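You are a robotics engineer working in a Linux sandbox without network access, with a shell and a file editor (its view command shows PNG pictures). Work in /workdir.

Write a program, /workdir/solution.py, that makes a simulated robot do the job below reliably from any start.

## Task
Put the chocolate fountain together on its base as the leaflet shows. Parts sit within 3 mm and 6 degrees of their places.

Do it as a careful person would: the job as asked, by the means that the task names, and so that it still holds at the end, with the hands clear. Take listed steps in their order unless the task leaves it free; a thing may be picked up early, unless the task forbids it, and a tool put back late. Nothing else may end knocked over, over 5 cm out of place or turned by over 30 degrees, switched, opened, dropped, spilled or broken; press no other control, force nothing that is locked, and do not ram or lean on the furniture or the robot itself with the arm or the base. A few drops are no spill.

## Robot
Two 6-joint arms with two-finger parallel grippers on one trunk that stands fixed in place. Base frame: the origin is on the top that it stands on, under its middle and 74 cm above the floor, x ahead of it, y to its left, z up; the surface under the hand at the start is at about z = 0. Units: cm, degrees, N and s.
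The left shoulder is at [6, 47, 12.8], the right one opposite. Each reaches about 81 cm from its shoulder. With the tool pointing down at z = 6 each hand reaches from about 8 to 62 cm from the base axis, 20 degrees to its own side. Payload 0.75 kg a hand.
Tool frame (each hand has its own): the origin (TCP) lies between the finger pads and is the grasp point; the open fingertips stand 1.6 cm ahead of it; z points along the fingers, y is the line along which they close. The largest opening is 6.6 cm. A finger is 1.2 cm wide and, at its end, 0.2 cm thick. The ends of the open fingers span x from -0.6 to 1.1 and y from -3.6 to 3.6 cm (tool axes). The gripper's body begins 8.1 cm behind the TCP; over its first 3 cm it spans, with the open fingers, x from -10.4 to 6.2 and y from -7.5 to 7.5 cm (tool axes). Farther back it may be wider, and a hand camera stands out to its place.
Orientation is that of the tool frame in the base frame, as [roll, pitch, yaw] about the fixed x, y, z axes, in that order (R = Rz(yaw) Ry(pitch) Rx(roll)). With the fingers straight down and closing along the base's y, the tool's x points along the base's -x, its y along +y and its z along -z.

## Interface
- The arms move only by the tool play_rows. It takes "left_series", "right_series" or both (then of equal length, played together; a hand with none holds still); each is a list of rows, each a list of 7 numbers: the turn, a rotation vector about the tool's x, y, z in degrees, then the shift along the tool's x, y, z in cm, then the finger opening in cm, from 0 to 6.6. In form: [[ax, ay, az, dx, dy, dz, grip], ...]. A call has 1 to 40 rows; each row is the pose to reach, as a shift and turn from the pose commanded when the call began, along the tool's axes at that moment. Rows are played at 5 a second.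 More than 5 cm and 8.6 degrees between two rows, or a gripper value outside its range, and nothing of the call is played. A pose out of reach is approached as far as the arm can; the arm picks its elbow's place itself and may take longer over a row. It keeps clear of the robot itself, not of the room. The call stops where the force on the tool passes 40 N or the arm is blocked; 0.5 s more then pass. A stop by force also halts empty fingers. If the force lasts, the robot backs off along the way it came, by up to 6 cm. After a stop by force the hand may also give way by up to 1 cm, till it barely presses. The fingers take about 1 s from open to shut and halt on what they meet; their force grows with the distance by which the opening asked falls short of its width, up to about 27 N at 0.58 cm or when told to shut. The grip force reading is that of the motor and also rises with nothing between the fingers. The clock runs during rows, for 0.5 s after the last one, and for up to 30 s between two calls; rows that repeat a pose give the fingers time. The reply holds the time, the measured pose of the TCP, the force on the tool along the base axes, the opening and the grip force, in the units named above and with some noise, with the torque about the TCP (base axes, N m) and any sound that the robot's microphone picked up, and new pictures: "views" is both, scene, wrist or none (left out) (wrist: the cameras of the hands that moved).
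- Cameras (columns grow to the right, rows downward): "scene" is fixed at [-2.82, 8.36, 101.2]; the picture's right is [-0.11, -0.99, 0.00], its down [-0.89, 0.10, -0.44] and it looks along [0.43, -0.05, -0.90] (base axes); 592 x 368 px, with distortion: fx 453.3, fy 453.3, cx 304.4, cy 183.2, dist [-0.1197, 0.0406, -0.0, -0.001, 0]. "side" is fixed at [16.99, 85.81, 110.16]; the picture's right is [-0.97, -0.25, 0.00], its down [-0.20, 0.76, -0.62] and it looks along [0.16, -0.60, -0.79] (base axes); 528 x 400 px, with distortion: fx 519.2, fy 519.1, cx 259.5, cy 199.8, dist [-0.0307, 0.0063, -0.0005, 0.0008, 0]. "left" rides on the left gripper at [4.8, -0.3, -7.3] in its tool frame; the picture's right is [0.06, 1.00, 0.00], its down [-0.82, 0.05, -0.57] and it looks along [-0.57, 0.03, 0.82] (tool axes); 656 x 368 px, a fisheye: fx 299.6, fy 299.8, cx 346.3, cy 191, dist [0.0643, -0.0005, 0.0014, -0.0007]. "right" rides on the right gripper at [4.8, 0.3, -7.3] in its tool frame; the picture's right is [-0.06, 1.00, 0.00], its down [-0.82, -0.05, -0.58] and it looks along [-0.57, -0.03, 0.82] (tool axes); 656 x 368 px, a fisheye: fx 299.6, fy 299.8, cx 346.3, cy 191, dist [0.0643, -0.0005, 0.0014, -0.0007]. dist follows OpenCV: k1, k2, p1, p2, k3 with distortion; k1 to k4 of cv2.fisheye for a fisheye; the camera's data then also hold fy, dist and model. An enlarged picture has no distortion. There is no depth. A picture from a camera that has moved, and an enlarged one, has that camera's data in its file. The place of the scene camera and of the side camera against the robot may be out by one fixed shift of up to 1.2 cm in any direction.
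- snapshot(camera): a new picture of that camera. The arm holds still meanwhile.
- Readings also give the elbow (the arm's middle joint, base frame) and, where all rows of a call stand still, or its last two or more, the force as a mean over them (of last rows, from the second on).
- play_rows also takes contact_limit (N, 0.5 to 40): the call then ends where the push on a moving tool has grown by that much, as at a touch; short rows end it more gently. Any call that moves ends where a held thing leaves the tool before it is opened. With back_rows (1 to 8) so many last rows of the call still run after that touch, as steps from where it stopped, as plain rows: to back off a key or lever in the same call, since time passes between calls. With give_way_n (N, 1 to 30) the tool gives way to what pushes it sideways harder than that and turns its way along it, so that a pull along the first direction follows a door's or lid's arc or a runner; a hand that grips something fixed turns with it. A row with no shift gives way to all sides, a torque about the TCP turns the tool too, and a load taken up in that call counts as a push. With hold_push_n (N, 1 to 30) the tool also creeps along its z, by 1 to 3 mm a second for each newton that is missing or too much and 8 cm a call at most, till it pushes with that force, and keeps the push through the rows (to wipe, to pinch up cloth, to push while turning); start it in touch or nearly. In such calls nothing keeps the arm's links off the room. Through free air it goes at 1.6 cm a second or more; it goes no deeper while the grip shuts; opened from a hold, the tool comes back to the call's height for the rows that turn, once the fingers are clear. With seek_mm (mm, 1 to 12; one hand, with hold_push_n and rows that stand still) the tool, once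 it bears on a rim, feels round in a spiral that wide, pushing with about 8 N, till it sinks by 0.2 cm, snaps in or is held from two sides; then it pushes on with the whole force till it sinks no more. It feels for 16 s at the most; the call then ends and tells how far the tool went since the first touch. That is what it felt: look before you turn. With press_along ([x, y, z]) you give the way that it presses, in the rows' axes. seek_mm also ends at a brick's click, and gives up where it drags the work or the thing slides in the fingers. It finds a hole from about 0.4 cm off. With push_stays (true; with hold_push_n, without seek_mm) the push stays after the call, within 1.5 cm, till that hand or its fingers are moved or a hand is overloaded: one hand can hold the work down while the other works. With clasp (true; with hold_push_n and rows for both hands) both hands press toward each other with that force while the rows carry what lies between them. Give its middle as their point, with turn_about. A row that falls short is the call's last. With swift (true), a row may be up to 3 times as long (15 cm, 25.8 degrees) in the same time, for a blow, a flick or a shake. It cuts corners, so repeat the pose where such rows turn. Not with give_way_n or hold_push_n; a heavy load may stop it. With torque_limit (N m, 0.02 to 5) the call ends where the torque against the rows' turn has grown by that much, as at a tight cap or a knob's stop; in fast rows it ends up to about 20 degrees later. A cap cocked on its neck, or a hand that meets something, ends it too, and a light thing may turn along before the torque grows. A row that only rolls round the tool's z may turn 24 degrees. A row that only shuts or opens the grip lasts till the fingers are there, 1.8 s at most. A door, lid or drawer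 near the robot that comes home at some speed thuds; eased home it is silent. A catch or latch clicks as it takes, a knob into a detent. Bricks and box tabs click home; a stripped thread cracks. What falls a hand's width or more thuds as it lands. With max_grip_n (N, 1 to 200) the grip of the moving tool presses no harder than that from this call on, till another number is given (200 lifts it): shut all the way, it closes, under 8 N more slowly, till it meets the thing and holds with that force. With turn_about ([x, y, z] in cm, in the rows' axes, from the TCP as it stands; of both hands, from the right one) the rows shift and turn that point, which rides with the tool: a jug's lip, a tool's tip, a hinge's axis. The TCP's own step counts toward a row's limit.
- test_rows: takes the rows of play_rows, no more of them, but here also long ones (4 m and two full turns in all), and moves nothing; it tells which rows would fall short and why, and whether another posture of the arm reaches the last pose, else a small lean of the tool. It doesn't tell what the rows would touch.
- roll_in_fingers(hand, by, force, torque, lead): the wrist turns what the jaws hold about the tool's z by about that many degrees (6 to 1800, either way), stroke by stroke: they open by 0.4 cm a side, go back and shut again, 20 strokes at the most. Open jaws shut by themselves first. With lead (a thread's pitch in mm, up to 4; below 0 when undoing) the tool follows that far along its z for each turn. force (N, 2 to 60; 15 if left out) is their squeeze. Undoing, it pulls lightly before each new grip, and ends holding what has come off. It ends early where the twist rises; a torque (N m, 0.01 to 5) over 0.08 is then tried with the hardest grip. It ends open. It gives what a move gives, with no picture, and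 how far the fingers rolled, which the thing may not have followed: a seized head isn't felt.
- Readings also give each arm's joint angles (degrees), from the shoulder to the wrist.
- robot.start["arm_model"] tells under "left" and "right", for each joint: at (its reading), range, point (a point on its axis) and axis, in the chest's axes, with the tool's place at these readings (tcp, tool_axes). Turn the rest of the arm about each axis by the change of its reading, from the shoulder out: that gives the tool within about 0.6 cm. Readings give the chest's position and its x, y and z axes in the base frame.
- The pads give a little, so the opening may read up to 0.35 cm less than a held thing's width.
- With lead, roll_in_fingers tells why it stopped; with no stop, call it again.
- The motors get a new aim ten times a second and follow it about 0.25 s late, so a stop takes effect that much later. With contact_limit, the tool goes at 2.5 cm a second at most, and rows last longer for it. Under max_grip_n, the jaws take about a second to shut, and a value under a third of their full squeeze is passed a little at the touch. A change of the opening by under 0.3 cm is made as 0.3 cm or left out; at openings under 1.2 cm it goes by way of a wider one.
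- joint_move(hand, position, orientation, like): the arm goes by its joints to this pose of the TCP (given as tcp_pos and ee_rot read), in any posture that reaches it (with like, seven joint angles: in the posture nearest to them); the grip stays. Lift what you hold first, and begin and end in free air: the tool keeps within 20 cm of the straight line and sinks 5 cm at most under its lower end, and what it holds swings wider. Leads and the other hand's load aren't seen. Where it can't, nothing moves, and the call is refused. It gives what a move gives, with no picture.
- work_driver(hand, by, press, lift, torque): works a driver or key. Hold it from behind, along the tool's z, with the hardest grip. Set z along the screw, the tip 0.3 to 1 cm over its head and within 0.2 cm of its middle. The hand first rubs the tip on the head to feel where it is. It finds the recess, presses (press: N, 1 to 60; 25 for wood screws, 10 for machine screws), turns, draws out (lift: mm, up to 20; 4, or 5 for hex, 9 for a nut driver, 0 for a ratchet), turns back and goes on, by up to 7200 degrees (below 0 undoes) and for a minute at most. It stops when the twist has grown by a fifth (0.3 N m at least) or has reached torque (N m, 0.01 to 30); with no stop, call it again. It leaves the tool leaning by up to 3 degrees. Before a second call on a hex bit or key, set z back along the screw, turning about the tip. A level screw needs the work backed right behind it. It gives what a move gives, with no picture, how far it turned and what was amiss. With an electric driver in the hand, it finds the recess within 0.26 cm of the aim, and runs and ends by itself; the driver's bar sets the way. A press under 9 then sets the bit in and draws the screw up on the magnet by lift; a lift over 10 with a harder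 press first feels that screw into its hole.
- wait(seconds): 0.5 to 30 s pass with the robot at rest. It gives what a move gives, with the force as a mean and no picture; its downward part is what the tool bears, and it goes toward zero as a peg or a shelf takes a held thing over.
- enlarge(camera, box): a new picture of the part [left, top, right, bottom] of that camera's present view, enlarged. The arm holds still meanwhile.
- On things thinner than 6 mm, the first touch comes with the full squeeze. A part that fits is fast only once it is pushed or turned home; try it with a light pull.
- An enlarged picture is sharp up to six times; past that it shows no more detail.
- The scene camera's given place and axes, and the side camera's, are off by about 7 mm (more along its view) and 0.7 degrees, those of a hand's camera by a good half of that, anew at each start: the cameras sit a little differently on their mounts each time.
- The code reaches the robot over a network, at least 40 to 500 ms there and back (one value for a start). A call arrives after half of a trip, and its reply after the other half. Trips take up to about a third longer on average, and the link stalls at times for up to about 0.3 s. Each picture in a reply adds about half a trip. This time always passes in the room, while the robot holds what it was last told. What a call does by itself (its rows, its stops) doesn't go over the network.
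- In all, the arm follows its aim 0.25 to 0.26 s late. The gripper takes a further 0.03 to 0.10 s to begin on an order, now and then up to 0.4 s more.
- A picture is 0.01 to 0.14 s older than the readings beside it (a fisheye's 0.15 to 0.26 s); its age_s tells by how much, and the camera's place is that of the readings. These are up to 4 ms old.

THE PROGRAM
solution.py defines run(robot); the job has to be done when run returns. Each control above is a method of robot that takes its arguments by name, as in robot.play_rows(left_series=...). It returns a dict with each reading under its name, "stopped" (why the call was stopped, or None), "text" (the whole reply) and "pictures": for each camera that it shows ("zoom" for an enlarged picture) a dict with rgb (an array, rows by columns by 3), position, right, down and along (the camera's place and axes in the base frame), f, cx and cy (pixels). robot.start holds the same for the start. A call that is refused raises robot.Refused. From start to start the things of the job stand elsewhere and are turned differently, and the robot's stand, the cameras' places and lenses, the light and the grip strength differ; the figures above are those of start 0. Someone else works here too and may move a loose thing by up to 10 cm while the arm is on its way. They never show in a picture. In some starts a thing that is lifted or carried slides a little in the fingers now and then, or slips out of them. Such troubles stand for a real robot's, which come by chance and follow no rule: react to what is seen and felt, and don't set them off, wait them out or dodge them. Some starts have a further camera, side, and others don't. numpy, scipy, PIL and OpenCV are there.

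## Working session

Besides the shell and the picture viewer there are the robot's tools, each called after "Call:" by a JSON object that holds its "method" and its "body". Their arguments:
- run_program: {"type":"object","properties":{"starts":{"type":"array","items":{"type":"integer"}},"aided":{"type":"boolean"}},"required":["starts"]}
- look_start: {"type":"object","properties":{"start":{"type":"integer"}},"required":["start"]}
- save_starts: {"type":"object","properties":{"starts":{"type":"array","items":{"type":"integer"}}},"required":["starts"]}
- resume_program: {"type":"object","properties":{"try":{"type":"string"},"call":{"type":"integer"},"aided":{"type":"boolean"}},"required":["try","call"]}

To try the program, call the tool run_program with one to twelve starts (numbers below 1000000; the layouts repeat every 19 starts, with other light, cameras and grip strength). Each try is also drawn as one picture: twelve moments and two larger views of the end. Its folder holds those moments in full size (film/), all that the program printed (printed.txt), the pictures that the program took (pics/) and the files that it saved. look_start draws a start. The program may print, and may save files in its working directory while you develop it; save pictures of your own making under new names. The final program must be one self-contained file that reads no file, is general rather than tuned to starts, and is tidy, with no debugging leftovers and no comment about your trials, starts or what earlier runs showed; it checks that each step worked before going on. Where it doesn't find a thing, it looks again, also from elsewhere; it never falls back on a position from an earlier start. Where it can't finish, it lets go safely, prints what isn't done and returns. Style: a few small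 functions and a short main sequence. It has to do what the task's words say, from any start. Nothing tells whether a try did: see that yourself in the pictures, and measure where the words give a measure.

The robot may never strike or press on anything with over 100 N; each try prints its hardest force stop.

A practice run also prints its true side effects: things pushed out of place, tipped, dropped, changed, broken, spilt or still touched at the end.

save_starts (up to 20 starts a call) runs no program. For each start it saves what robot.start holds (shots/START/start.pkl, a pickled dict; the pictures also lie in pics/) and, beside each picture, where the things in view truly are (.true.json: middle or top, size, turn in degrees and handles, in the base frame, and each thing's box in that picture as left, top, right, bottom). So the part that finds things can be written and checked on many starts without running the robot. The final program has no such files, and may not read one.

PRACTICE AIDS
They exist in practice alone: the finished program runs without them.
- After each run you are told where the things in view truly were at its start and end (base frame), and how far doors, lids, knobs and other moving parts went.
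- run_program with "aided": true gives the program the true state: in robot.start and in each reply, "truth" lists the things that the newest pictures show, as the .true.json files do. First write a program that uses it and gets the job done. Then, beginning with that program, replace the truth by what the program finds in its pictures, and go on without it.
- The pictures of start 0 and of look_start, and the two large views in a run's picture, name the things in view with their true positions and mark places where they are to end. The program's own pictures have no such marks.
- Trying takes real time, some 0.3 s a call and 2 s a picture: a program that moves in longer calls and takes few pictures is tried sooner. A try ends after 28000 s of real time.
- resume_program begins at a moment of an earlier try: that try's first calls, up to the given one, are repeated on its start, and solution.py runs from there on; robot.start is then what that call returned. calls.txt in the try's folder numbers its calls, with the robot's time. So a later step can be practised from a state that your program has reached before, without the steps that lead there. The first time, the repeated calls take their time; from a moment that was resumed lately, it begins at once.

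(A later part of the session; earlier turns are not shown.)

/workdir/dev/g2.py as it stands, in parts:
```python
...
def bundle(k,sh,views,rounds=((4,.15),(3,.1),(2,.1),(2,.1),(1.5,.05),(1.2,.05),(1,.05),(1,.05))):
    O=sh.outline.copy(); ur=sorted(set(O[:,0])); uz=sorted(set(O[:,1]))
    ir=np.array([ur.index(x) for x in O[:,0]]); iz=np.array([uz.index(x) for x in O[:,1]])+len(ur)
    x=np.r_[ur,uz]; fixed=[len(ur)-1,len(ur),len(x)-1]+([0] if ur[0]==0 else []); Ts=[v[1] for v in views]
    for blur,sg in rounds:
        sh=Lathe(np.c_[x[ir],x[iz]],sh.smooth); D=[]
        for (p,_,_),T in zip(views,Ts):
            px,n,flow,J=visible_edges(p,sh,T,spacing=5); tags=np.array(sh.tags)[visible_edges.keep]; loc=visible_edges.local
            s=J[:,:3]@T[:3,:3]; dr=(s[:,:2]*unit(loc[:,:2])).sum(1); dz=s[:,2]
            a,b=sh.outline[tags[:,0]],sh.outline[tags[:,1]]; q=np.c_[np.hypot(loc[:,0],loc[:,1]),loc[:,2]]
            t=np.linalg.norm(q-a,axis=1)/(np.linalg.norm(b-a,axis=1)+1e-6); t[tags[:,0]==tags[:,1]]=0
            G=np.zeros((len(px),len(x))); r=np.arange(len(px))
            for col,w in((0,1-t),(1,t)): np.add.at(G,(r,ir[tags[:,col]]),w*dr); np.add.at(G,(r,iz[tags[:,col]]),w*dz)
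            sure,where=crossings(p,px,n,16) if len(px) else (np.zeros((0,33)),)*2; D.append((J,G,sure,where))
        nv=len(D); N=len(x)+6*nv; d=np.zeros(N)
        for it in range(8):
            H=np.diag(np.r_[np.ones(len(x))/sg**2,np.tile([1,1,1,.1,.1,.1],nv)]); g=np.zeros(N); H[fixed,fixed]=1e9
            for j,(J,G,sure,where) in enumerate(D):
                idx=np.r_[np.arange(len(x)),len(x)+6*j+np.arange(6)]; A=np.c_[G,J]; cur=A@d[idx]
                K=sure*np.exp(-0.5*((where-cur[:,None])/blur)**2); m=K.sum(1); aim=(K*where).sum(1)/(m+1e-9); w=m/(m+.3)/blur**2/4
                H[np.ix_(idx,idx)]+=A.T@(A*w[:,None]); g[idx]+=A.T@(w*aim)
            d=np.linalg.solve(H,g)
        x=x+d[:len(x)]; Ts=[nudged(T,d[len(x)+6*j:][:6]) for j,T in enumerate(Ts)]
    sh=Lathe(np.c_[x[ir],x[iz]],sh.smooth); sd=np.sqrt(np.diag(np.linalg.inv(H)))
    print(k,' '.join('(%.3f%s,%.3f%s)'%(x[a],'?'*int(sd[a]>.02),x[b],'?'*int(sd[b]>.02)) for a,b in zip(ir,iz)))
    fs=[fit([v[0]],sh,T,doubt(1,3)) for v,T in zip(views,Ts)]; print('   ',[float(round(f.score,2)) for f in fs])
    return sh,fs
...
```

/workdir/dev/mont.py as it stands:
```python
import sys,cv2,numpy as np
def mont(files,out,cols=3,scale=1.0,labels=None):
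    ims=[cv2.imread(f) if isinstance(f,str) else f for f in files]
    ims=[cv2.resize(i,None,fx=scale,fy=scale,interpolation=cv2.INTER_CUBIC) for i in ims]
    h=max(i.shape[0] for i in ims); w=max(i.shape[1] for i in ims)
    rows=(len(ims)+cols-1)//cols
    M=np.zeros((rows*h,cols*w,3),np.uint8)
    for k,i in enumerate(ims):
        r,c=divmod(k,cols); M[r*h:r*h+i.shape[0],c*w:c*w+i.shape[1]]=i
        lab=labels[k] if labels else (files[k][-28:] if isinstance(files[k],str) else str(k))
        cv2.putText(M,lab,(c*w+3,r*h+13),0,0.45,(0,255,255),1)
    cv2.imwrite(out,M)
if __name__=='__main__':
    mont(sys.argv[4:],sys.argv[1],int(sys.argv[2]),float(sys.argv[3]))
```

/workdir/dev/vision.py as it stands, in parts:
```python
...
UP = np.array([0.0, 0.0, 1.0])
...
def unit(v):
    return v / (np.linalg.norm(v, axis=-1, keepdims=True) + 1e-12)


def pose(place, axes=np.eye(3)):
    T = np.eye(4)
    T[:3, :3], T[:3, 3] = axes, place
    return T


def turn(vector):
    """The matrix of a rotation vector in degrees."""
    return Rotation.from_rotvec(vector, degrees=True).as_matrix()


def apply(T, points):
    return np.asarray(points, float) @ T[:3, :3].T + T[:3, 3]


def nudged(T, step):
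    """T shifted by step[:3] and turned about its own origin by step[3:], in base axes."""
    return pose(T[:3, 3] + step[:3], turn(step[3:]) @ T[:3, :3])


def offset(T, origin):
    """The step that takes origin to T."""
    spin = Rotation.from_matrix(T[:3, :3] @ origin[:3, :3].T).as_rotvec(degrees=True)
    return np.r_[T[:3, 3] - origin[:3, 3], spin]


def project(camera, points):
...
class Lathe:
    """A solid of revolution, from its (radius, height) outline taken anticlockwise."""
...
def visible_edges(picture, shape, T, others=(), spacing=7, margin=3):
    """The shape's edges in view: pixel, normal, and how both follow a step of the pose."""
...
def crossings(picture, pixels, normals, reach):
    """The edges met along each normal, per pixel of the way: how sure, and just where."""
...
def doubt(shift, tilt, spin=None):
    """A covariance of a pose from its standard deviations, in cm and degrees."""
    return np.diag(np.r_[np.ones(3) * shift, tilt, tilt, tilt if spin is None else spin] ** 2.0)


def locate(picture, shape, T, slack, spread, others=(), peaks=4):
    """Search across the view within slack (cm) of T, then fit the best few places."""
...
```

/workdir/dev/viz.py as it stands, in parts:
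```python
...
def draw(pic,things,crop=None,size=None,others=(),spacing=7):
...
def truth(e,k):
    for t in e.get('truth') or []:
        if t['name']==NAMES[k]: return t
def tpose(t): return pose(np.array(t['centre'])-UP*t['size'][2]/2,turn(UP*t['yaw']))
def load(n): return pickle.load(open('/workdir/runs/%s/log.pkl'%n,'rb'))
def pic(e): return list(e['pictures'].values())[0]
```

```bash
cd /workdir; python3 - <<'E'
import pickle,numpy as np
st=pickle.load(open('shots/12/start.pkl','rb'))
import pprint; pprint.pprint(st['arm_model'],width=200)
print(st['left_tcp_pos'],st['left_ee_rot'],st['chest position'],st['chest axes'])
p=st['pictures']['left']; print({k:v for k,v in p.items() if k!='rgb'})
E
```

```text
{'left': {'at': [49.63, 4.93, 0.0, 70.05, 0.08, 105.71, 49.47],
          'axis': [[0.0, 0.0, -1.0], [0.7619, 0.6477, 0.0], [0.0, 0.0, 0.0], [0.7619, 0.6477, 0.0], [-0.6256, 0.7359, -0.2591], [0.7621, 0.6474, -0.0014], [0.0089, -0.0083, 0.9999]],
          'point': [[6.0, 47.0, -4.8], [6.0, 47.0, 0.0], [6.0, 47.0, 0.0], [11.51, 40.52, 29.38], [24.02, 25.8, 34.56], [30.28, 18.44, 37.15], [30.19, 18.53, 26.68]],
          'range': [[-175.0, 175.0], [-104.0, 70.0], [0.0, 0.0], [2.0, 178.0], [-175.0, 175.0], [-105.0, 126.0], [-175.0, 175.0]],
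          'slides': [False, False, False, False, False, False, False],
          'tcp': [30.11, 18.61, 17.18],
          'tool_axes': [[-1.0, 0.0024, 0.0081], [0.0024, 1.0, 0.0083], [-0.0081, 0.0083, -0.9999]]},
 'right': {'at': [52.6, 20.86, 0.0, 58.61, 0.06, 101.34, 52.19],
           'axis': [[0.0, 0.0, 1.0], [-0.7944, 0.6074, 0.0], [0.0, 0.0, 0.0], [-0.7944, 0.6074, 0.0], [0.5971, 0.7811, 0.1827], [-0.7946, 0.6072, 0.0011], [-0.0095, -0.0106, -0.9999]],
           'point': [[6.0, -47.0, -4.8], [6.0, -47.0, 0.0], [6.0, -47.0, 0.0], [15.87, -34.09, 25.92], [27.81, -18.47, 29.57], [33.78, -10.66, 31.4], [33.68, -10.77, 20.92]],
           'range': [[-175.0, 175.0], [-104.0, 70.0], [0.0, 0.0], [2.0, 178.0], [-175.0, 175.0], [-105.0, 126.0], [-175.0, 175.0]],
           'slides': [False, False, False, False, False, False, False],
           'tcp': [33.6, -10.87, 11.42],
           'tool_axes': [[-0.9999, -0.0065, 0.0088], [-0.0066, 0.9999, -0.0105], [-0.0087, -0.0106, -0.9999]]}}
[30.11, 18.6, 29.99] [179.5, -0.5, 179.9] [0.01, -0.03, 12.81] [[1.0, -0.0002, 0.0], [0.0002, 1.0, 0.0], [0.0, 0.0, 1.0]]
{'position': array([25.39, 18.3 , 37.3 ]), 'right': array([-0.057 ,  0.9983,  0.0085]), 'down': array([0.8226, 0.0422, 0.567 ]), 'along': array([ 0.5657,  0.0393, -0.8237]), 'f': 299.6, 'cx': 346.3, 'cy': 191.0, 'fy': 299.8, 'dist': array([ 0.0643, -0.0005,  0.0014, -0.0007]), 'model': 'fisheye', 'age_s': 0.227}
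```

```bash
cd /workdir; cat > dev/a2.py <<'E'
import sys; sys.path.insert(0,'dev')
from viz import *
np.set_printoptions(precision=2,suppress=True,linewidth=200)
out=pickle.load(open('/tmp/a1.pkl','rb'))
def chain(m,q):
    T=pose([0,0,12.8]); ax=[]; pt=[]
    for j in (0,1,3,4,5,6):
        a,p=np.array(m['axis'][j]),np.array(m['point'][j]); a=unit(a)
        ax.append(T[:3,:3]@a); pt.append(apply(T,p))
        R=turn(a*(q[j]-m['at'][j])); T=T@pose(p-R@p,R)
    return T@pose(m['tcp'],np.array(m['tool_axes']).T),np.array(ax),np.array(pt)
for run,s in (('006_start12',12),('006_start17',17)):
    L=load(run); st=pickle.load(open(f'shots/{s}/start.pkl','rb')); T0=tpose(truth(L[2],'base'))
    for h in ('left','right'):
        rows=[]
        for (r,i),Ts in out.items():
            e=L[i] if r==run else None
            if e is None or e['cam']!=h or (run,i)==('006_start12',9): continue
            T,ax,pt=chain(st['arm_model'][h],e[h+'_joint angles'])
            Tr=pose(e[h+'_tcp_pos'],Rotation.from_euler('xyz',e[h+'_ee_rot'],degrees=True).as_matrix())
            if len(rows)<2: print('fk err',offset(T,Tr))
            c=apply(Ts,UP*6.3); c0=apply(T0,UP*6.3)
            y=np.r_[c0-c,offset(T0,Ts)[3:5]]
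            tw=lambda a,p: np.r_[np.radians(np.cross(a,c-p)),a[:2]]
            J=[tw(a,p) for a,p in zip(ax,pt)]
            # gravity moment: masses at elbow, wrist, gripper
            ms=[(pt[2],0.8,2),((pt[2]+pt[4])/2,0.6,3),(pt[4],0.4,4),(apply(T,[0,0,-9]),0.9,6)]
            g=[sum(m*np.cross(x-pt[j],-UP)@ax[j] for x,m,k in ms if j<k)/100 for j in range(6)]
            G=[J[j]*g[j] for j in (1,2,3,4)]
            cp=pic(e)['position']
            M=[np.r_[T[:3,k],0,0] for k in range(3)]+[tw(T[:3,k],cp) for k in range(3)]
            rows.append((np.array(J+G+M).T,y,g))
        W=np.array([1/.08,1/.08,1/.08,1/.3,1/.3])
        for name,sd in (('const',[2]*6+[1e-3]*4+[.4]*3+[.4]*3),('grav',[2]*6+[5]*4+[.4]*3+[.4]*3)):
            A=np.vstack([a*W[:,None] for a,y,g in rows]); b=np.concatenate([y*W for a,y,g in rows])
            x=np.linalg.solve(A.T@A+np.diag(1/np.array(sd)**2),A.T@b)
            res=(b-A@x).reshape(-1,5)/W
            print(run,h,name,x,'rms',np.sqrt((res**2).mean(0)))
        print(res.T); print(np.array([g for a,y,g in rows]).mean(0))
E
python3 dev/a2.py
```

```text
fk err [ 0.01  0.03 -0.01  0.06  0.02  0.05]
fk err [-0.02  0.03 -0.01  0.07  0.01  0.02]
006_start12 left const [ 1.55 -0.16 -0.1  -3.72 -0.31 -0.77 -0.   -0.   -0.   -0.   -0.69 -0.21  0.89 -0.17  0.4   0.06] rms [0.09 0.07 0.06 0.2  0.22]
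006_start12 left grav [ 1.54  0.33  1.1  -3.72 -0.33 -0.85 -0.72 -2.54 -3.22 -4.1  -0.65 -0.2   0.84 -0.15  0.51  0.06] rms [0.08 0.06 0.04 0.17 0.17]
[[-0.09  0.05 -0.12  0.06  0.03 -0.01  0.06  0.14 -0.02]
 [ 0.11 -0.04 -0.09 -0.01 -0.07 -0.05 -0.01  0.01  0.05]
 [ 0.01  0.02  0.03 -0.    0.05 -0.03 -0.1   0.02  0.04]
 [ 0.01  0.31  0.19  0.07 -0.22 -0.09  0.23  0.06 -0.08]
 [ 0.11 -0.08  0.3  -0.02  0.25  0.29 -0.06 -0.05  0.04]]
[0.   0.45 0.49 0.   0.02 0.  ]
fk err [-0.03  0.04 -0.03 -0.04 -0.03 -0.  ]
fk err [-0.01  0.03 -0.04 -0.04 -0.03  0.11]
006_start12 right const [ 0.33 -0.14  0.41 -1.74  0.12 -4.8  -0.    0.   -0.    0.   -0.33  0.49  0.13  0.28  0.34 -0.25] rms [0.15 0.18 0.46 0.55 0.34]
006_start12 right grav [ 0.3   0.56 -3.37 -1.73  0.2  -4.98  0.06  5.38 -6.86  9.62 -0.19  0.47  0.05  0.26  0.64 -0.26] rms [0.16 0.16 0.43 0.48 0.36]
[[-0.13  0.24 -0.08 -0.02 -0.1   0.12  0.13  0.01  0.18 -0.32]
 [-0.14  0.3  -0.11  0.11  0.07  0.08 -0.09  0.06  0.1  -0.31]
 [-0.18  1.07 -0.09  0.08  0.13  0.05 -0.09 -0.04 -0.06 -0.79]
 [-0.47  0.92 -0.35 -0.04 -0.12 -0.21 -0.47 -0.03 -0.07 -0.9 ]
 [ 0.27 -0.64  0.12  0.16  0.11 -0.07 -0.09  0.28 -0.27  0.76]]
[ 0.    0.97  0.46  0.    0.03 -0.  ]
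fk err [ 0.    0.01  0.04 -0.05 -0.01  0.05]
fk err [-0.02  0.    0.    0.03  0.05 -0.01]
006_start17 left const [-0.13 -0.01 -0.07  2.   -1.8   2.34  0.   -0.   -0.   -0.    0.59  0.01  0.45 -0.08  0.14 -0.1 ] rms [0.07 0.05 0.04 0.07 0.07]
006_start17 left grav [-0.12 -0.54  1.81  1.99 -2.23  2.34  0.26 -2.4  -1.12 -2.19  0.49  0.01  0.34 -0.08  0.23 -0.1 ] rms [0.05 0.03 0.02 0.11 0.07]
[[ 0.02 -0.09  0.    0.01  0.07 -0.03 -0.08  0.06 -0.02  0.  ]
 [ 0.03 -0.03  0.06 -0.01  0.02 -0.    0.03  0.03 -0.05  0.  ]
 [-0.    0.01 -0.02 -0.01 -0.03  0.03 -0.01  0.02  0.01  0.  ]
 [-0.07 -0.08 -0.15 -0.06  0.22  0.05 -0.1   0.03  0.09 -0.06]
 [-0.02 -0.13  0.04  0.1   0.05 -0.02 -0.08  0.08  0.05 -0.03]]
[ 0.    0.65  0.49 -0.    0.02  0.  ]
fk err [ 0.01 -0.01  0.02  0.06 -0.01 -0.09]
fk err [ 0.01  0.02 -0.   -0.05  0.03 -0.05]
006_start17 right const [-1.19 -0.07 -0.32  2.24  1.65  1.26 -0.    0.   -0.   -0.   -0.39 -0.21  0.41 -0.01 -0.09  0.06] rms [0.03 0.04 0.03 0.11 0.11]
006_start17 right grav [-1.2   0.31  0.15  2.24  1.54  1.28 -0.34 -0.88 -3.65 -1.44 -0.37 -0.2   0.31 -0.01 -0.03  0.07] rms [0.02 0.03 0.02 0.07 0.07]
[[-0.02  0.03  0.03 -0.01 -0.04  0.01  0.01 -0.01  0.02 -0.02]
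 [-0.03  0.02 -0.01 -0.02  0.05 -0.03 -0.02  0.02  0.05 -0.01]
 [-0.02  0.02  0.03 -0.03  0.02  0.02  0.02  0.01 -0.01 -0.03]
 [-0.05 -0.05  0.    0.07  0.08 -0.16 -0.07  0.    0.04 -0.03]
 [ 0.01 -0.06 -0.03  0.14  0.06  0.11 -0.03  0.06 -0.02  0.04]]
[ 0.    0.84  0.47  0.    0.02 -0.  ]
```

```bash
cd /workdir; python3 - <<'E'
import sys; sys.path.insert(0,'dev')
from viz import *
L=load('006_start12')
for i in list(range(104,116))+list(range(135,140)):
    e=L[i]; print(i,e['tag'],e['clock'],e['right_tcp_pos'],e['right_ee_rot'],e['right_joint angles'],(e['stopped'] or '')[:50], pic(e).get('age_s') if e['pictures'] else '')
print(L[108]['text'])
E
```

```text
104 move 103.4 [30.9, 0.16, 28.23] [-179.3, 11.6, -120.1] [62.7, 40.3, 0.0, 17.6, -1.4, 110.6, 2.2]  
105 wide 103.4 [30.9, 0.16, 28.23] [-179.3, 11.6, -120.1] [62.7, 40.3, 0.0, 17.6, -1.4, 110.6, 2.2]  0.188
106 base_all 103.4 [30.9, 0.16, 28.23] [-179.3, 11.6, -120.1] [62.7, 40.3, 0.0, 17.6, -1.4, 110.6, 2.2]  0.192
107 base_collar 103.4 [30.9, 0.16, 28.23] [-179.3, 11.6, -120.1] [62.7, 40.3, 0.0, 17.6, -1.4, 110.6, 2.2]  0.182
108 move 104.3 [30.79, 0.35, 28.17] [-179.6, 11.5, -120.6] [62.8, 43.0, 0.0, 12.4, -1.2, 113.2, 2.7]  
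109 wide 104.3 [30.79, 0.35, 28.17] [-179.6, 11.5, -120.6] [62.8, 43.0, 0.0, 12.4, -1.2, 113.2, 2.7]  0.203
110 base_all 104.3 [30.79, 0.35, 28.17] [-179.6, 11.5, -120.6] [62.8, 43.0, 0.0, 12.4, -1.2, 113.2, 2.7]  0.184
111 base_collar 104.3 [30.79, 0.35, 28.17] [-179.6, 11.5, -120.6] [62.8, 43.0, 0.0, 12.4, -1.2, 113.2, 2.7]  0.197
112 move 105.3 [30.81, 0.5, 28.15] [-179.5, 11.8, -120.2] [62.8, 43.0, 0.0, 12.6, -1.2, 112.8, 2.5]  
113 wide 105.3 [30.81, 0.5, 28.15] [-179.5, 11.8, -120.2] [62.8, 43.0, 0.0, 12.6, -1.2, 112.8, 2.5]  0.206
114 base_all 105.3 [30.81, 0.5, 28.15] [-179.5, 11.8, -120.2] [62.8, 43.0, 0.0, 12.6, -1.2, 112.8, 2.5]  0.199
115 move 107.8 [36.42, -1.73, 30.26] [-179.9, 25.3, -85.8] [49.9, 33.1, 0.0, 30.0, 17.4, 97.9, -39.0]  
135 move 120.4 [33.1, 1.8, 28.35] [178.4, 18.8, -108.5] [59.0, 40.0, 0.0, 19.2, 5.7, 102.7, -10.7]  
136 wide 120.4 [33.1, 1.8, 28.35] [178.4, 18.8, -108.5] [59.0, 40.0, 0.0, 19.2, 5.7, 102.7, -10.7]  0.198
137 base_all 120.4 [33.1, 1.8, 28.35] [178.4, 18.8, -108.5] [59.0, 40.0, 0.0, 19.2, 5.7, 102.7, -10.7]  0.201
138 base_collar 120.4 [33.1, 1.8, 28.35] [178.4, 18.8, -108.5] [59.0, 40.0, 0.0, 19.2, 5.7, 102.7, -10.7]  0.192
139 grip 122.2 [33.22, 1.95, 28.12] [178.4, 18.4, -108.4] [59.0, 44.1, 0.0, 11.7, 5.7, 106.5, -10.4]  
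clock: 104.3
left_tcp_pos: [26.08, 27.86, 30.0]
left_ee_rot: [180.0, 20.1, 139.7]
left_wrist_force: [1.7, -0.9, 0.9]
left_ft_torque: [-0.01, -0.06, 0.0]
left_finger_gap: 6.6
left_finger_force: 0.0
left_joint angles: [44.7, -27.1, 0.0, 104.5, -1.5, 82.6, 4.3]
left_elbow: [0.02, 52.91, 42.2]
right_tcp_pos: [30.79, 0.35, 28.17]
right_ee_rot: [-179.6, 11.5, -120.6]
right_wrist_force: [0.1, -0.8, 0.4]
right_ft_torque: [0.03, 0.05, 0.02]
right_finger_gap: 6.6
right_finger_force: 0.2
right_joint angles: [62.8, 43.0, 0.0, 12.4, -1.2, 113.2, 2.7]
right_elbow: [17.41, -24.9, 30.71]
right hand out of reach, approached as far as the arm can: row 1 (row 1: the arm is stretched; short by 0.8 cm and 2.0 degrees)
right joints allow a turn about the tool's z of: [170.0, -170.0]
chest position: [0.01, -0.03, 12.81]
chest axes: [[1.0, 0.0, 0.0], [0.0, 1.0, 0.0], [0.0, 0.0, 1.0]]
```

```bash
cd /workdir; cat > dev/a3.py <<'E'
import sys; sys.path.insert(0,'dev')
from viz import *
np.set_printoptions(precision=2,suppress=True,linewidth=200)
out=pickle.load(open('/tmp/a1.pkl','rb'))
B=Lathe([(0,0),(6.98,0),(6.98,3.0),(6.6,4.4),(7.6,5.6),(8.8,7.7),(8.3,7.7),(7.2,5.9),(5.5,4.9),(2.68,4.9),(2.68,6.3),(2.49,6.3),(2.35,6.16),(2.35,4.9),(0,4.9)],smooth=(2,3,4,7,8))
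L=load('006_start12'); T0=tpose(truth(L[2],'base'))
for j,ii in ((106,(105,106,107)),(110,(109,110,111)),(114,(113,114)),(137,(136,137,138,140,142,144))):
    for i in ii:
        p=pic(L[i]); f=locate(p,B,out['006_start12',j],2,doubt(.6,1.5,0.01))
        print(i,L[i]['tag'],apply(f.T,UP*6.3)-apply(T0,UP*6.3),offset(f.T,T0)[3:5],round(f.score,2),p['position'],p['along']*57.3)
E
python3 dev/a3.py
```

```text
105 wide [0.66 0.23 0.68] [3.08 1.24] 0.53 [27.46 -4.89 34.4 ] [ 23.04  34.67 -39.37]
106 base_all [0.51 0.13 0.59] [2.36 1.84] 0.59 [27.46 -4.88 34.4 ] [ 23.06  34.7  -39.34]
107 base_collar [0.51 0.17 0.32] [2.35 1.9 ] 0.46 [27.46 -4.88 34.41] [ 23.06  34.71 -39.32]
109 wide [ 0.23 -0.24 -0.67] [1.49 2.17] 0.55 [27.34 -4.66 34.25] [ 22.99  34.47 -39.58]
110 base_all [ 0.06 -0.27 -0.71] [0.85 2.74] 0.61 [27.33 -4.62 34.3 ] [ 23.07  34.65 -39.38]
111 base_collar [ 0.18 -0.06 -0.67] [1.25 2.57] 0.45 [27.33 -4.61 34.41] [ 23.19  34.88 -39.1 ]
113 wide [0.48 0.11 0.3 ] [2.59 1.66] 0.55 [27.37 -4.6  34.29] [ 23.01  34.86 -39.23]
114 base_all [0.43 0.08 0.46] [2.15 2.  ] 0.6 [27.37 -4.6  34.29] [ 23.01  34.86 -39.23]
136 wide [0.48 0.57 1.09] [3.42 1.65] 0.58 [30.78 -4.67 33.77] [ 15.21  43.63 -33.88]
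137 base_all [0.43 0.58 1.3 ] [2.85 2.1 ] 0.64 [30.81 -4.66 33.85] [ 15.29  43.71 -33.75]
138 base_collar [0.11 0.4  0.29] [2.17 2.79] 0.46 [30.82 -4.66 33.93] [ 15.35  43.8  -33.61]
140 fingers [0.17 0.35 0.21] [2.54 2.46] 0.54 [30.93 -4.44 33.54] [ 15.12  43.42 -34.21]
142 fingers [0.2  0.36 0.41] [2.6  2.09] 0.56 [30.93 -4.44 33.54] [ 15.11  43.42 -34.21]
144 fingers [0.2  0.37 0.38] [2.55 2.22] 0.6 [30.93 -4.44 33.55] [ 15.12  43.43 -34.2 ]
```

```bash
cd /workdir
cat > dev/f1.py <<'E'
import sys; sys.path.insert(0,'dev')
from viz import *
# rectify the start pictures onto the inner faces of the open fingers (tool frame), averaged edges
def toolcam(st,h,p=None):
    T=pose(st[h+'_tcp_pos'],Rotation.from_euler('xyz',st[h+'_ee_rot'],degrees=True).as_matrix()); I=np.linalg.inv(T)
    c=dict(p or st['pictures'][h]); c['position']=apply(I,c['position'])
    for k in('right','down','along'): c[k]=I[:3,:3]@c[k]
    return c
if __name__=='__main__':
    ims=[]
    for s,h in ((0,'left'),(3,'right'),(5,'left')):
        st=pickle.load(open(f'shots/{s}/start.pkl','rb')); c=toolcam(st,h); print(c['position'].round(2))
        for y in (-3.3,3.3):
            x,z=np.meshgrid(np.arange(-4.5,4.5,0.025),np.arange(3,-7.5,-0.025))
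            uv=project(c,np.stack([x,x*0+y,z],-1)).astype(np.float32)
            im=cv2.remap(c['rgb'][...,::-1],uv,None,cv2.INTER_CUBIC); im=(255*(im/255.)**0.6).astype(np.uint8)
            for k in range(-8,5):
                for m in range(-5,5): cv2.circle(im,(int((m+4.5)*40),int((3-k)*40)),2 if k or m else 4,(0,0,255),-1)
            ims.append(im)
    mont(ims,'view/c2_c.png',3,1,labels=list('abcdef'))
E
python3 dev/f1.py
```

```text
[ 4.76 -0.33 -7.29]
[ 4.81  0.32 -7.3 ]
[ 4.72 -0.27 -7.31]
```

View /workdir/view/c2_c.png

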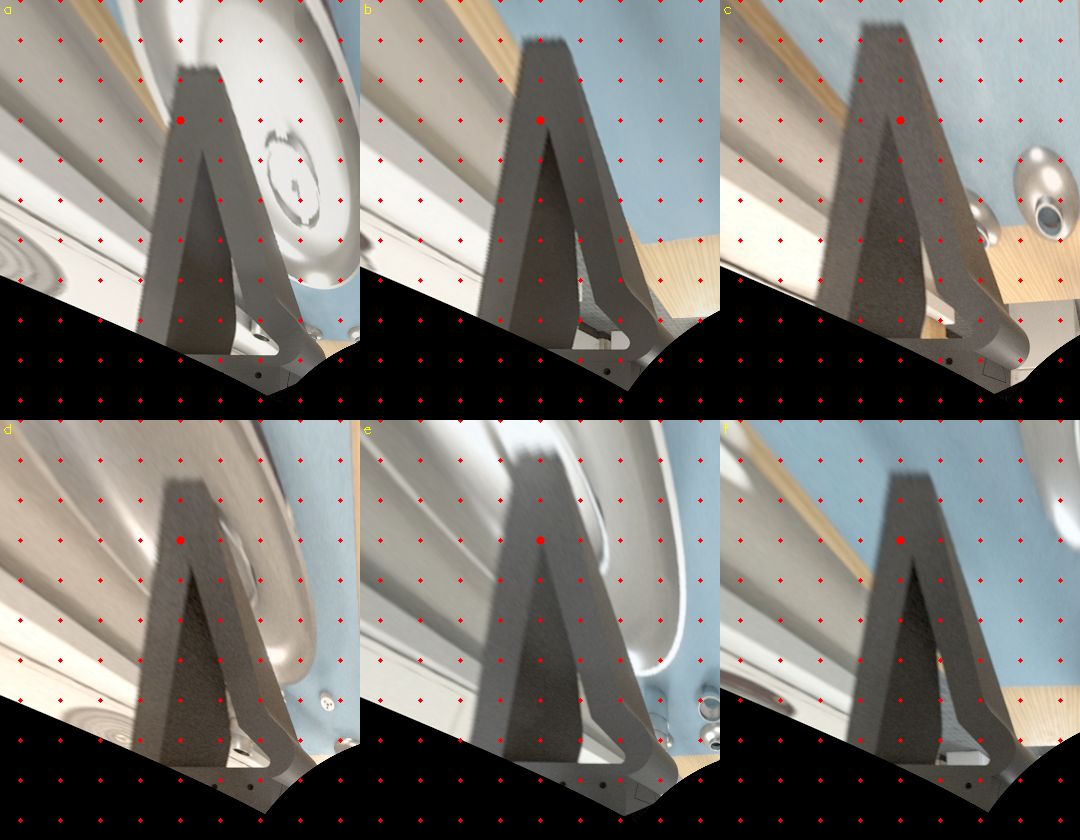

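```bash
cd /workdir; cat > dev/f2.py <<'E'
import sys; sys.path.insert(0,'dev')
from f1 import *
np.set_printoptions(precision=3,suppress=True,linewidth=200)
class Wire:
    radius=0.1; height=0.1
    def __init__(s,th,gap): s.th=th; s.gap=gap
    def contains(s,p): return np.zeros(p.shape[:-1],bool)
    def pts(s,th,n=(12,3,12,8,8)):
        x0,x1,xa,xc,tc,wx,wz,w1,w2,t0=th; out=[]
        for sg in(-1,1):
            y=sg*s.gap/2
            segs=[((x0,y,1.6),(xa,y,-4)),((x0,y,1.6),(x1,y,1.6)),((x1,y+sg*t0,1.6),(xc,y+sg*tc,-4)),((wx,y,wz),(w1,y,-4)),((wx,y,wz),(w2,y,-4))]
            for (a,b),k in zip(segs,n):
                a,b=np.array(a),np.array(b); u=(np.arange(k*3)+.5)/(k*3); u=0.08+0.84*u; out.append(np.c_[a+u[:,None]*(b-a),np.tile(unit(b-a),(len(u),1))])
        return np.vstack(out)
    def edges(s,eye,step): return s.pts(s.th)
th=np.array([-0.35,0.7,-1.15,2.7,0.6,0.25,-0.5,-0.4,1.3,0.2])
V=[]
for s in range(19):
    st=pickle.load(open(f'shots/{s}/start.pkl','rb'))
    for h in('left','right'): V.append([(toolcam(st,h),st[h+'_finger_gap'])])
for run in('006_start12','006_start17'):
    L=load(run)
    for h in('left','right'):
        V.append([(toolcam(e,h),e[h+'_finger_gap']) for e in L if e['tag']=='fingers' and h in e['pictures']])
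print([g for c,g in V[-1]])
Ts=[]
for v in V:
    c,g=v[-1]; f=locate(c,Wire(th,g),pose([0,0,0]),1.2,doubt(.5,.4)); Ts.append(f.T)
for blur in (3,2,1.5,1,1,1):
    N=len(th)+6*len(V); d=np.zeros(N); D=[]
    for j,(v,T) in enumerate(zip(V,Ts)):
        for c,g in v:
            w=Wire(th,g); px,n,flow,J=visible_edges(c,w,T); k=visible_edges.keep
            G=np.stack([np.sum((w.pts(th+1e-3*e)-w.pts(th))[k,:3]/1e-3*J[:,:3],1) for e in np.eye(len(th))],1)
            D.append((j,J,G,*crossings(c,px,n,14)))
    for it in range(6):
        H=np.zeros((N,N)); gr=np.zeros(N); H[:len(th),:len(th)]=np.eye(len(th))/.2**2
        for j,T in enumerate(Ts):
            i=len(th)+6*j+np.arange(6); Pm=np.linalg.inv(doubt(.4,.35)); H[np.ix_(i,i)]+=Pm; gr[i]-=Pm@offset(T,np.eye(4))
        for j,J,G,sure,where in D:
            idx=np.r_[np.arange(len(th)),len(th)+6*j+np.arange(6)]; A=np.c_[G,J]; cur=A@d[idx]
            K=sure*np.exp(-0.5*((where-cur[:,None])/blur)**2); m=K.sum(1); aim=(K*where).sum(1)/(m+1e-9); w=m/(m+.3)/blur**2/4
            H[np.ix_(idx,idx)]+=A.T@(A*w[:,None]); gr[idx]+=A.T@(w*aim)
        d=np.linalg.solve(H,gr)
    th=th+d[:len(th)]; Ts=[nudged(T,d[len(th)+6*j:][:6]) for j,T in enumerate(Ts)]; print(th)
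O=np.array([offset(T,np.eye(4)) for T in Ts]); print(O.mean(0),O.std(0)); print(O[-4:]); print(O[[24,25,34,35]])
print([round(fit([v[-1][0]],Wire(th,v[-1][1]),T,doubt(.1,.1),reach=6).score,2) for v,T in zip(V,Ts)])
ims=[draw(c,[(Wire(th,g),Ts[j])]) for j in (-4,-1) for c,g in V[j][:1]]+[draw(V[j][0][0],[(Wire(th,6.6),Ts[j])]) for j in (3,8)]
mont(ims,'view/c2_d.png',2,1,labels=list('abcdef'))
E
python3 dev/f2.py
```

```text
[3.0, 0.0, 6.6]
[-0.124  0.802 -1.081  2.53   1.111  0.473 -0.584 -0.218  1.378  0.202]
[-0.07   0.944 -1.036  2.311  1.741  0.521 -0.551 -0.165  1.441  0.013]
[-0.056  1.006 -1.02   2.177  2.172  0.535 -0.541 -0.148  1.463 -0.114]
[-0.057  1.012 -1.017  2.146  2.268  0.535 -0.541 -0.144  1.471 -0.121]
[-0.058  1.012 -1.017  2.141  2.279  0.534 -0.541 -0.145  1.47  -0.121]
[-0.058  1.012 -1.018  2.14   2.28   0.534 -0.541 -0.145  1.47  -0.122]
[-0.     0.011 -0.06   0.068 -0.001  0.028] [0.293 0.254 0.303 0.332 0.248 0.28 ]
[[ 0.253  0.075 -0.441 -0.099 -0.006  0.476]
 [ 0.028 -0.351  0.27   0.258  0.002  0.195]
 [-0.395 -0.057 -0.301 -0.032 -0.503  0.352]
 [ 0.147  0.175 -0.021 -0.259  0.303 -0.313]]
[[ 0.238  0.074 -0.43  -0.427  0.155  0.127]
 [ 0.112 -0.396  0.237  0.478  0.097  0.451]
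 [-0.45  -0.045 -0.335 -0.223 -0.384  0.14 ]
 [ 0.256  0.204 -0.038  0.141  0.177  0.137]]
[np.float64(0.96), np.float64(0.94), np.float64(0.91), np.float64(0.86), np.float64(0.86), np.float64(0.92), np.float64(0.84), np.float64(0.83), np.float64(0.72), np.float64(0.9), np.float64(0.88), np.float64(0.9), np.float64(0.93), np.float64(0.87), np.float64(0.87), np.float64(0.91), np.float64(0.88), np.float64(0.89), np.float64(0.92), np.float64(0.85), np.float64(0.93), np.float64(0.88), np.float64(0.87), np.float64(0.91), np.float64(0.87), np.float64(0.85), np.float64(0.89), np.float64(0.88), np.float64(0.93), np.float64(0.91), np.float64(0.79), np.float64(0.81), np.float64(0.91), np.float64(0.9), np.float64(0.9), np.float64(0.9), np.float64(0.85), np.float64(0.88), np.float64(0.74), np.float64(0.81), np.float64(0.82), np.float64(0.8)]
```

View /workdir/view/c2_d.png

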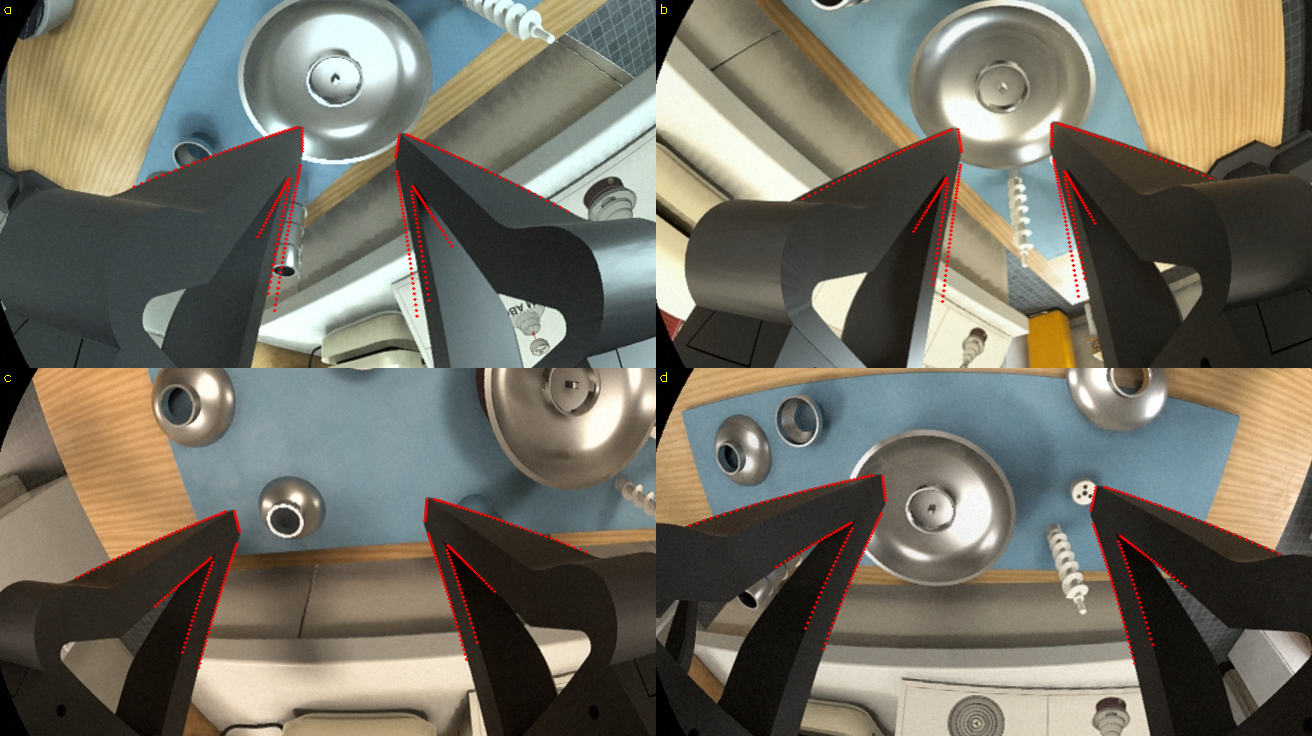

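```bash
cd /workdir; python3 - <<'E'
s=open('dev/f2.py').read()
s=s.replace("x0,x1,xa,xc,tc,wx,wz,w1,w2,t0=th","x0,x1,xa,xc,tc,wx,wz,w1,w2,t0,zt,y0,y1=th")
s=s.replace("segs=[((x0,y,1.6),(xa,y,-4)),((x0,y,1.6),(x1,y,1.6)),((x1,y+sg*t0,1.6),(xc,y+sg*tc,-4)),((wx,y,wz),(w1,y,-4)),((wx,y,wz),(w2,y,-4))]",
"a,b=y+sg*y0,y+sg*y1; m=a+(b-a)*(zt-wz)/(zt+4); segs=[((x0,a,zt),(xa,b,-4)),((x0,a,zt),(x1,a,zt)),((x1,y+sg*t0,zt),(xc,y+sg*tc,-4)),((wx,m,wz),(w1,b,-4)),((wx,m,wz),(w2,b,-4))]")
s=s.replace("th=np.array([-0.35,0.7,-1.15,2.7,0.6,0.25,-0.5,-0.4,1.3,0.2])","th=np.array([-0.1,.95,-1.3,2.14,2.28,0.45,-0.45,-0.4,1.3,0.0,1.6,0.0,0.15])")
s=s.replace("(3,2,1.5,1,1,1)","(3,3,2,2,1.5,1,1,1)").replace("c2_d","c2_e").replace("print([round(fit","print([float(round(fit").replace(".score,2) for",".score,2)) for")
open('dev/f2.py','w').write(s)
E
python3 dev/f2.py
```

```text
[3.0, 0.0, 6.6]
[ 0.019  1.045 -1.645  2.165  2.31   0.437 -0.435 -0.693  1.217 -0.025  1.47  -0.026  0.365]
[ 0.018  1.038 -1.774  2.144  2.329  0.412 -0.407 -0.804  1.163 -0.025  1.448 -0.034  0.424]
[ 0.005  1.035 -1.811  2.11   2.362  0.395 -0.381 -0.836  1.148 -0.043  1.436 -0.036  0.432]
[-0.002  1.028 -1.823  2.1    2.366  0.387 -0.379 -0.847  1.139 -0.045  1.435 -0.037  0.434]
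[-0.     1.027 -1.829  2.093  2.373  0.387 -0.379 -0.853  1.138 -0.039  1.425 -0.041  0.435]
[-0.008  1.019 -1.813  2.088  2.372  0.385 -0.383 -0.84   1.144 -0.036  1.43  -0.037  0.424]
[-0.007  1.02  -1.808  2.087  2.371  0.386 -0.388 -0.836  1.145 -0.036  1.426 -0.038  0.422]
[-0.006  1.021 -1.807  2.088  2.371  0.387 -0.39  -0.835  1.146 -0.035  1.424 -0.038  0.422]
[ 0.001  0.011  0.014  0.073 -0.     0.026] [0.304 0.266 0.322 0.175 0.185 0.184]
[[ 0.272  0.068 -0.433 -0.213  0.056  0.142]
 [ 0.043 -0.375  0.29  -0.168  0.     0.142]
 [-0.396 -0.059 -0.256 -0.01  -0.316  0.184]
 [ 0.166  0.17  -0.007 -0.122  0.361 -0.17 ]]
[[ 0.246  0.092 -0.377 -0.143  0.079  0.278]
 [ 0.115 -0.433  0.317 -0.085  0.044  0.161]
 [-0.468 -0.031 -0.232  0.004 -0.241  0.29 ]
 [ 0.261  0.195  0.031  0.006  0.125  0.069]]
[0.97, 0.94, 0.94, 0.94, 0.9, 0.92, 0.89, 0.92, 0.92, 0.91, 0.92, 0.92, 0.93, 0.88, 0.93, 0.92, 0.92, 0.89, 0.96, 0.85, 0.96, 0.87, 0.88, 0.92, 0.88, 0.89, 0.9, 0.88, 0.95, 0.92, 0.94, 0.9, 0.94, 0.91, 0.95, 0.9, 0.96, 0.93, 0.9, 0.89, 0.9, 0.9]
```

```bash
cd /workdir
python3 - <<'E'
import sys; sys.path.insert(0,'dev')
from viz import *
L=load('005_start17')
for i,e in enumerate(L):
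    if e['pictures']: print(i,e['tag'],{k:(v['rgb'].shape[:2],round(v['f'])) for k,v in e['pictures'].items()},end=' | ')
E
sed -n 1,49p dev/e3.py
```

```text
0 start {'scene': ((368, 592), 444), 'right': ((368, 656), 300), 'left': ((368, 656), 300), 'side': ((400, 528), 519)} | 2 snap {'scene': ((368, 592), 444)} | 4 auger_pre {'left': ((368, 656), 300)} | 11 auger_held {'left': ((368, 656), 300)} | 15 auger_side {'right': ((368, 656), 300)} | 16 auger_side {'zoom': ((656, 656), 1045)} | 17 auger_side {'zoom': ((656, 656), 1052)} | 20 auger_under {'right': ((368, 656), 300)} | 21 auger_under {'zoom': ((656, 656), 1861)} | 32 tube_pre {'right': ((368, 656), 300)} | 39 tube_held {'right': ((368, 656), 300)} | 43 tube_side {'left': ((368, 656), 300)} | 44 tube_side {'zoom': ((656, 656), 1077)} | 45 tube_side {'zoom': ((656, 656), 1088)} | 48 tube_under {'left': ((368, 656), 300)} | 49 tube_under {'zoom': ((656, 656), 1406)} | 60 small_pre {'right': ((368, 656), 300)} | 67 small_held {'right': ((368, 656), 300)} | 78 medium_pre {'right': ((368, 656), 300)} | 85 medium_held {'right': ((368, 656), 300)} | 96 large_pre {'left': ((368, 656), 300)} | 103 large_held {'left': ((368, 656), 300)} | 114 crown_pre {'right': ((368, 656), 300)} | 121 crown_held {'right': ((368, 656), 300)} | OTHER={'left':'right','right':'left'}
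def campose(h,target,az,dist,elev):
    T=tool([0,0,0],az,55-elev)
    along=T[:3,:3]@np.array([-0.57,0,0.82]); c=np.array(target)-dist*along
    T[:3,3]=c-T[:3,:3]@np.array([4.8,0,-7.3]); return T
def shift(T,d): T=T.copy(); T[:3,3]+=d; return T
GR={'auger':(12.0,30,1.2,15.8),'tube':(10.5,45,2.3,15),'large':(2.6,30,6.4,3.1),'medium':(2.6,35,5.2,3.1),'small':(2.6,40,4,3.1),'guide':(1.4,30,1.6,1.8),'crown':(3.1,25,2.9,3.5)}
class Lost(Exception): pass
def carry(R,k):
    t=R.truth[NAMES[k]]; c=np.array(t['centre']); h='left' if c[1]>8 else 'right'; o=OTHER[h]
    gz,tilt,r,H=GR[k]
    p=np.array([c[0],c[1],1+gz]); az=radial(h,p)
    T=tool(p,az,tilt); zt=T[:3,2]
    if H<10: T[:3,3]-=zt*0.9
    R.go(h,shift(T,-zt*8+UP*(8 if H<10 else 2)),n=1); R.snap(h,k+'_pre')
    c2=np.array(R.truth[NAMES[k]]['centre'])
    if np.linalg.norm(c2-c)>0.3: print(k,'MOVED',c,c2); T[:3,3]+=c2-c; R.go(h,shift(T,-zt*8+UP*8),n=1)
    R.go(h,shift(T,-zt*4),n=1); R.go(h,T,n=3)
    r0=R.fingers(h,0); G=R.T(h); g0=r0[h+'_finger_gap']
    def mv(T,n=1,step=1.5):
        for i in range(n):
            r=R.move(h,T,step=step,turn=4)
            if r['stopped'] and 'left the tool' in r['stopped']: raise Lost(r['stopped'][:20]+' of %d'%len(R.rows(h,T)))
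    try:
        mv(shift(G,UP*4),step=1); R.snap(h,k+'_held')
        mv(shift(G,UP*(26-G[2,3]+(8 if H>10 else 0))))
        sg=1 if h=='left' else -1
        mid=np.array([28,sg*4,24.])
        S=tool(mid+UP*(gz-H/2),radial(h,mid),tilt); mv(S)
        if H>10:
            C=campose(o,mid,radial(o,mid),22,0); R.go(o,C,n=1); R.snap(o,k+'_side')
            cc=np.array(R.truth[NAMES[k]]['centre'])
            R.zoom(o,cyl(cc,r+2,cc[2]-H/2-2,cc[2]+1),k+'_side'); R.zoom(o,cyl(cc,r+2,cc[2]-1,cc[2]+H/2+2),k+'_side')
            m2=np.array([26,sg*10,32.]); U=tool(m2,-sg*90,tilt+55); mv(U)
            foot=m2+Rot.from_euler('z',-sg*90,degrees=True).apply([np.sin(np.radians(55)),0,-np.cos(np.radians(55))])*gz
            C=campose(o,foot,sg*75,20,-10); R.go(o,C,n=1); R.snap(o,k+'_under')
            rr=r+2.2; R.zoom(o,cyl(foot,rr*0.8,foot[2]-rr*0.8,foot[2]+rr*0.8),k+'_under')
            R.go(o,tool([26,-sg*26,30],sg*45,20),n=1); mv(S)
        mv(shift(G,UP*(30-G[2,3]))); mv(shift(G,UP*2),n=2); mv(shift(G,-UP*0.1),step=0.5)
        print(k,'ok',g0,end='; ')
    except Lost as e:
        R.snap('scene'); print(k,'LOST',e,R.last['clock'],R.last[h+'_tcp_pos'],R.truth[NAMES[k]]['centre'],R.truth[NAMES[k]]['tilt'],end='; ')
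    R.fingers(h,6.6); R.move(h,shift(R.T(h),-G[:3,2]*6)); R.move(h,shift(R.T(h),UP*(30-R.T(h)[2,3])))
def run(robot):
    R=Rob(robot)
    try:
        R.both(tool([26,28,30],-40,20),tool([26,-26,30],45,20)); R.snap('scene')
        for k in ('auger','tube','small','medium','large','crown'): carry(R,k)
    finally: R.save()
```

```bash
cd /workdir; python3 - <<'E'
import sys; sys.path.insert(0,'dev')
from viz import *
L=load('005_start17')
g=lambda i:pic(L[i])['rgb'][...,::-1]
a=np.hstack([g(16)[:,170:490],g(17)[:,170:490],g(21)])
b=np.hstack([g(11)[:,:648],g(96)[:,:648]])
cv2.imwrite('view/c2_f.png',np.vstack([a,b]))
E
```

```text
(no output)
```

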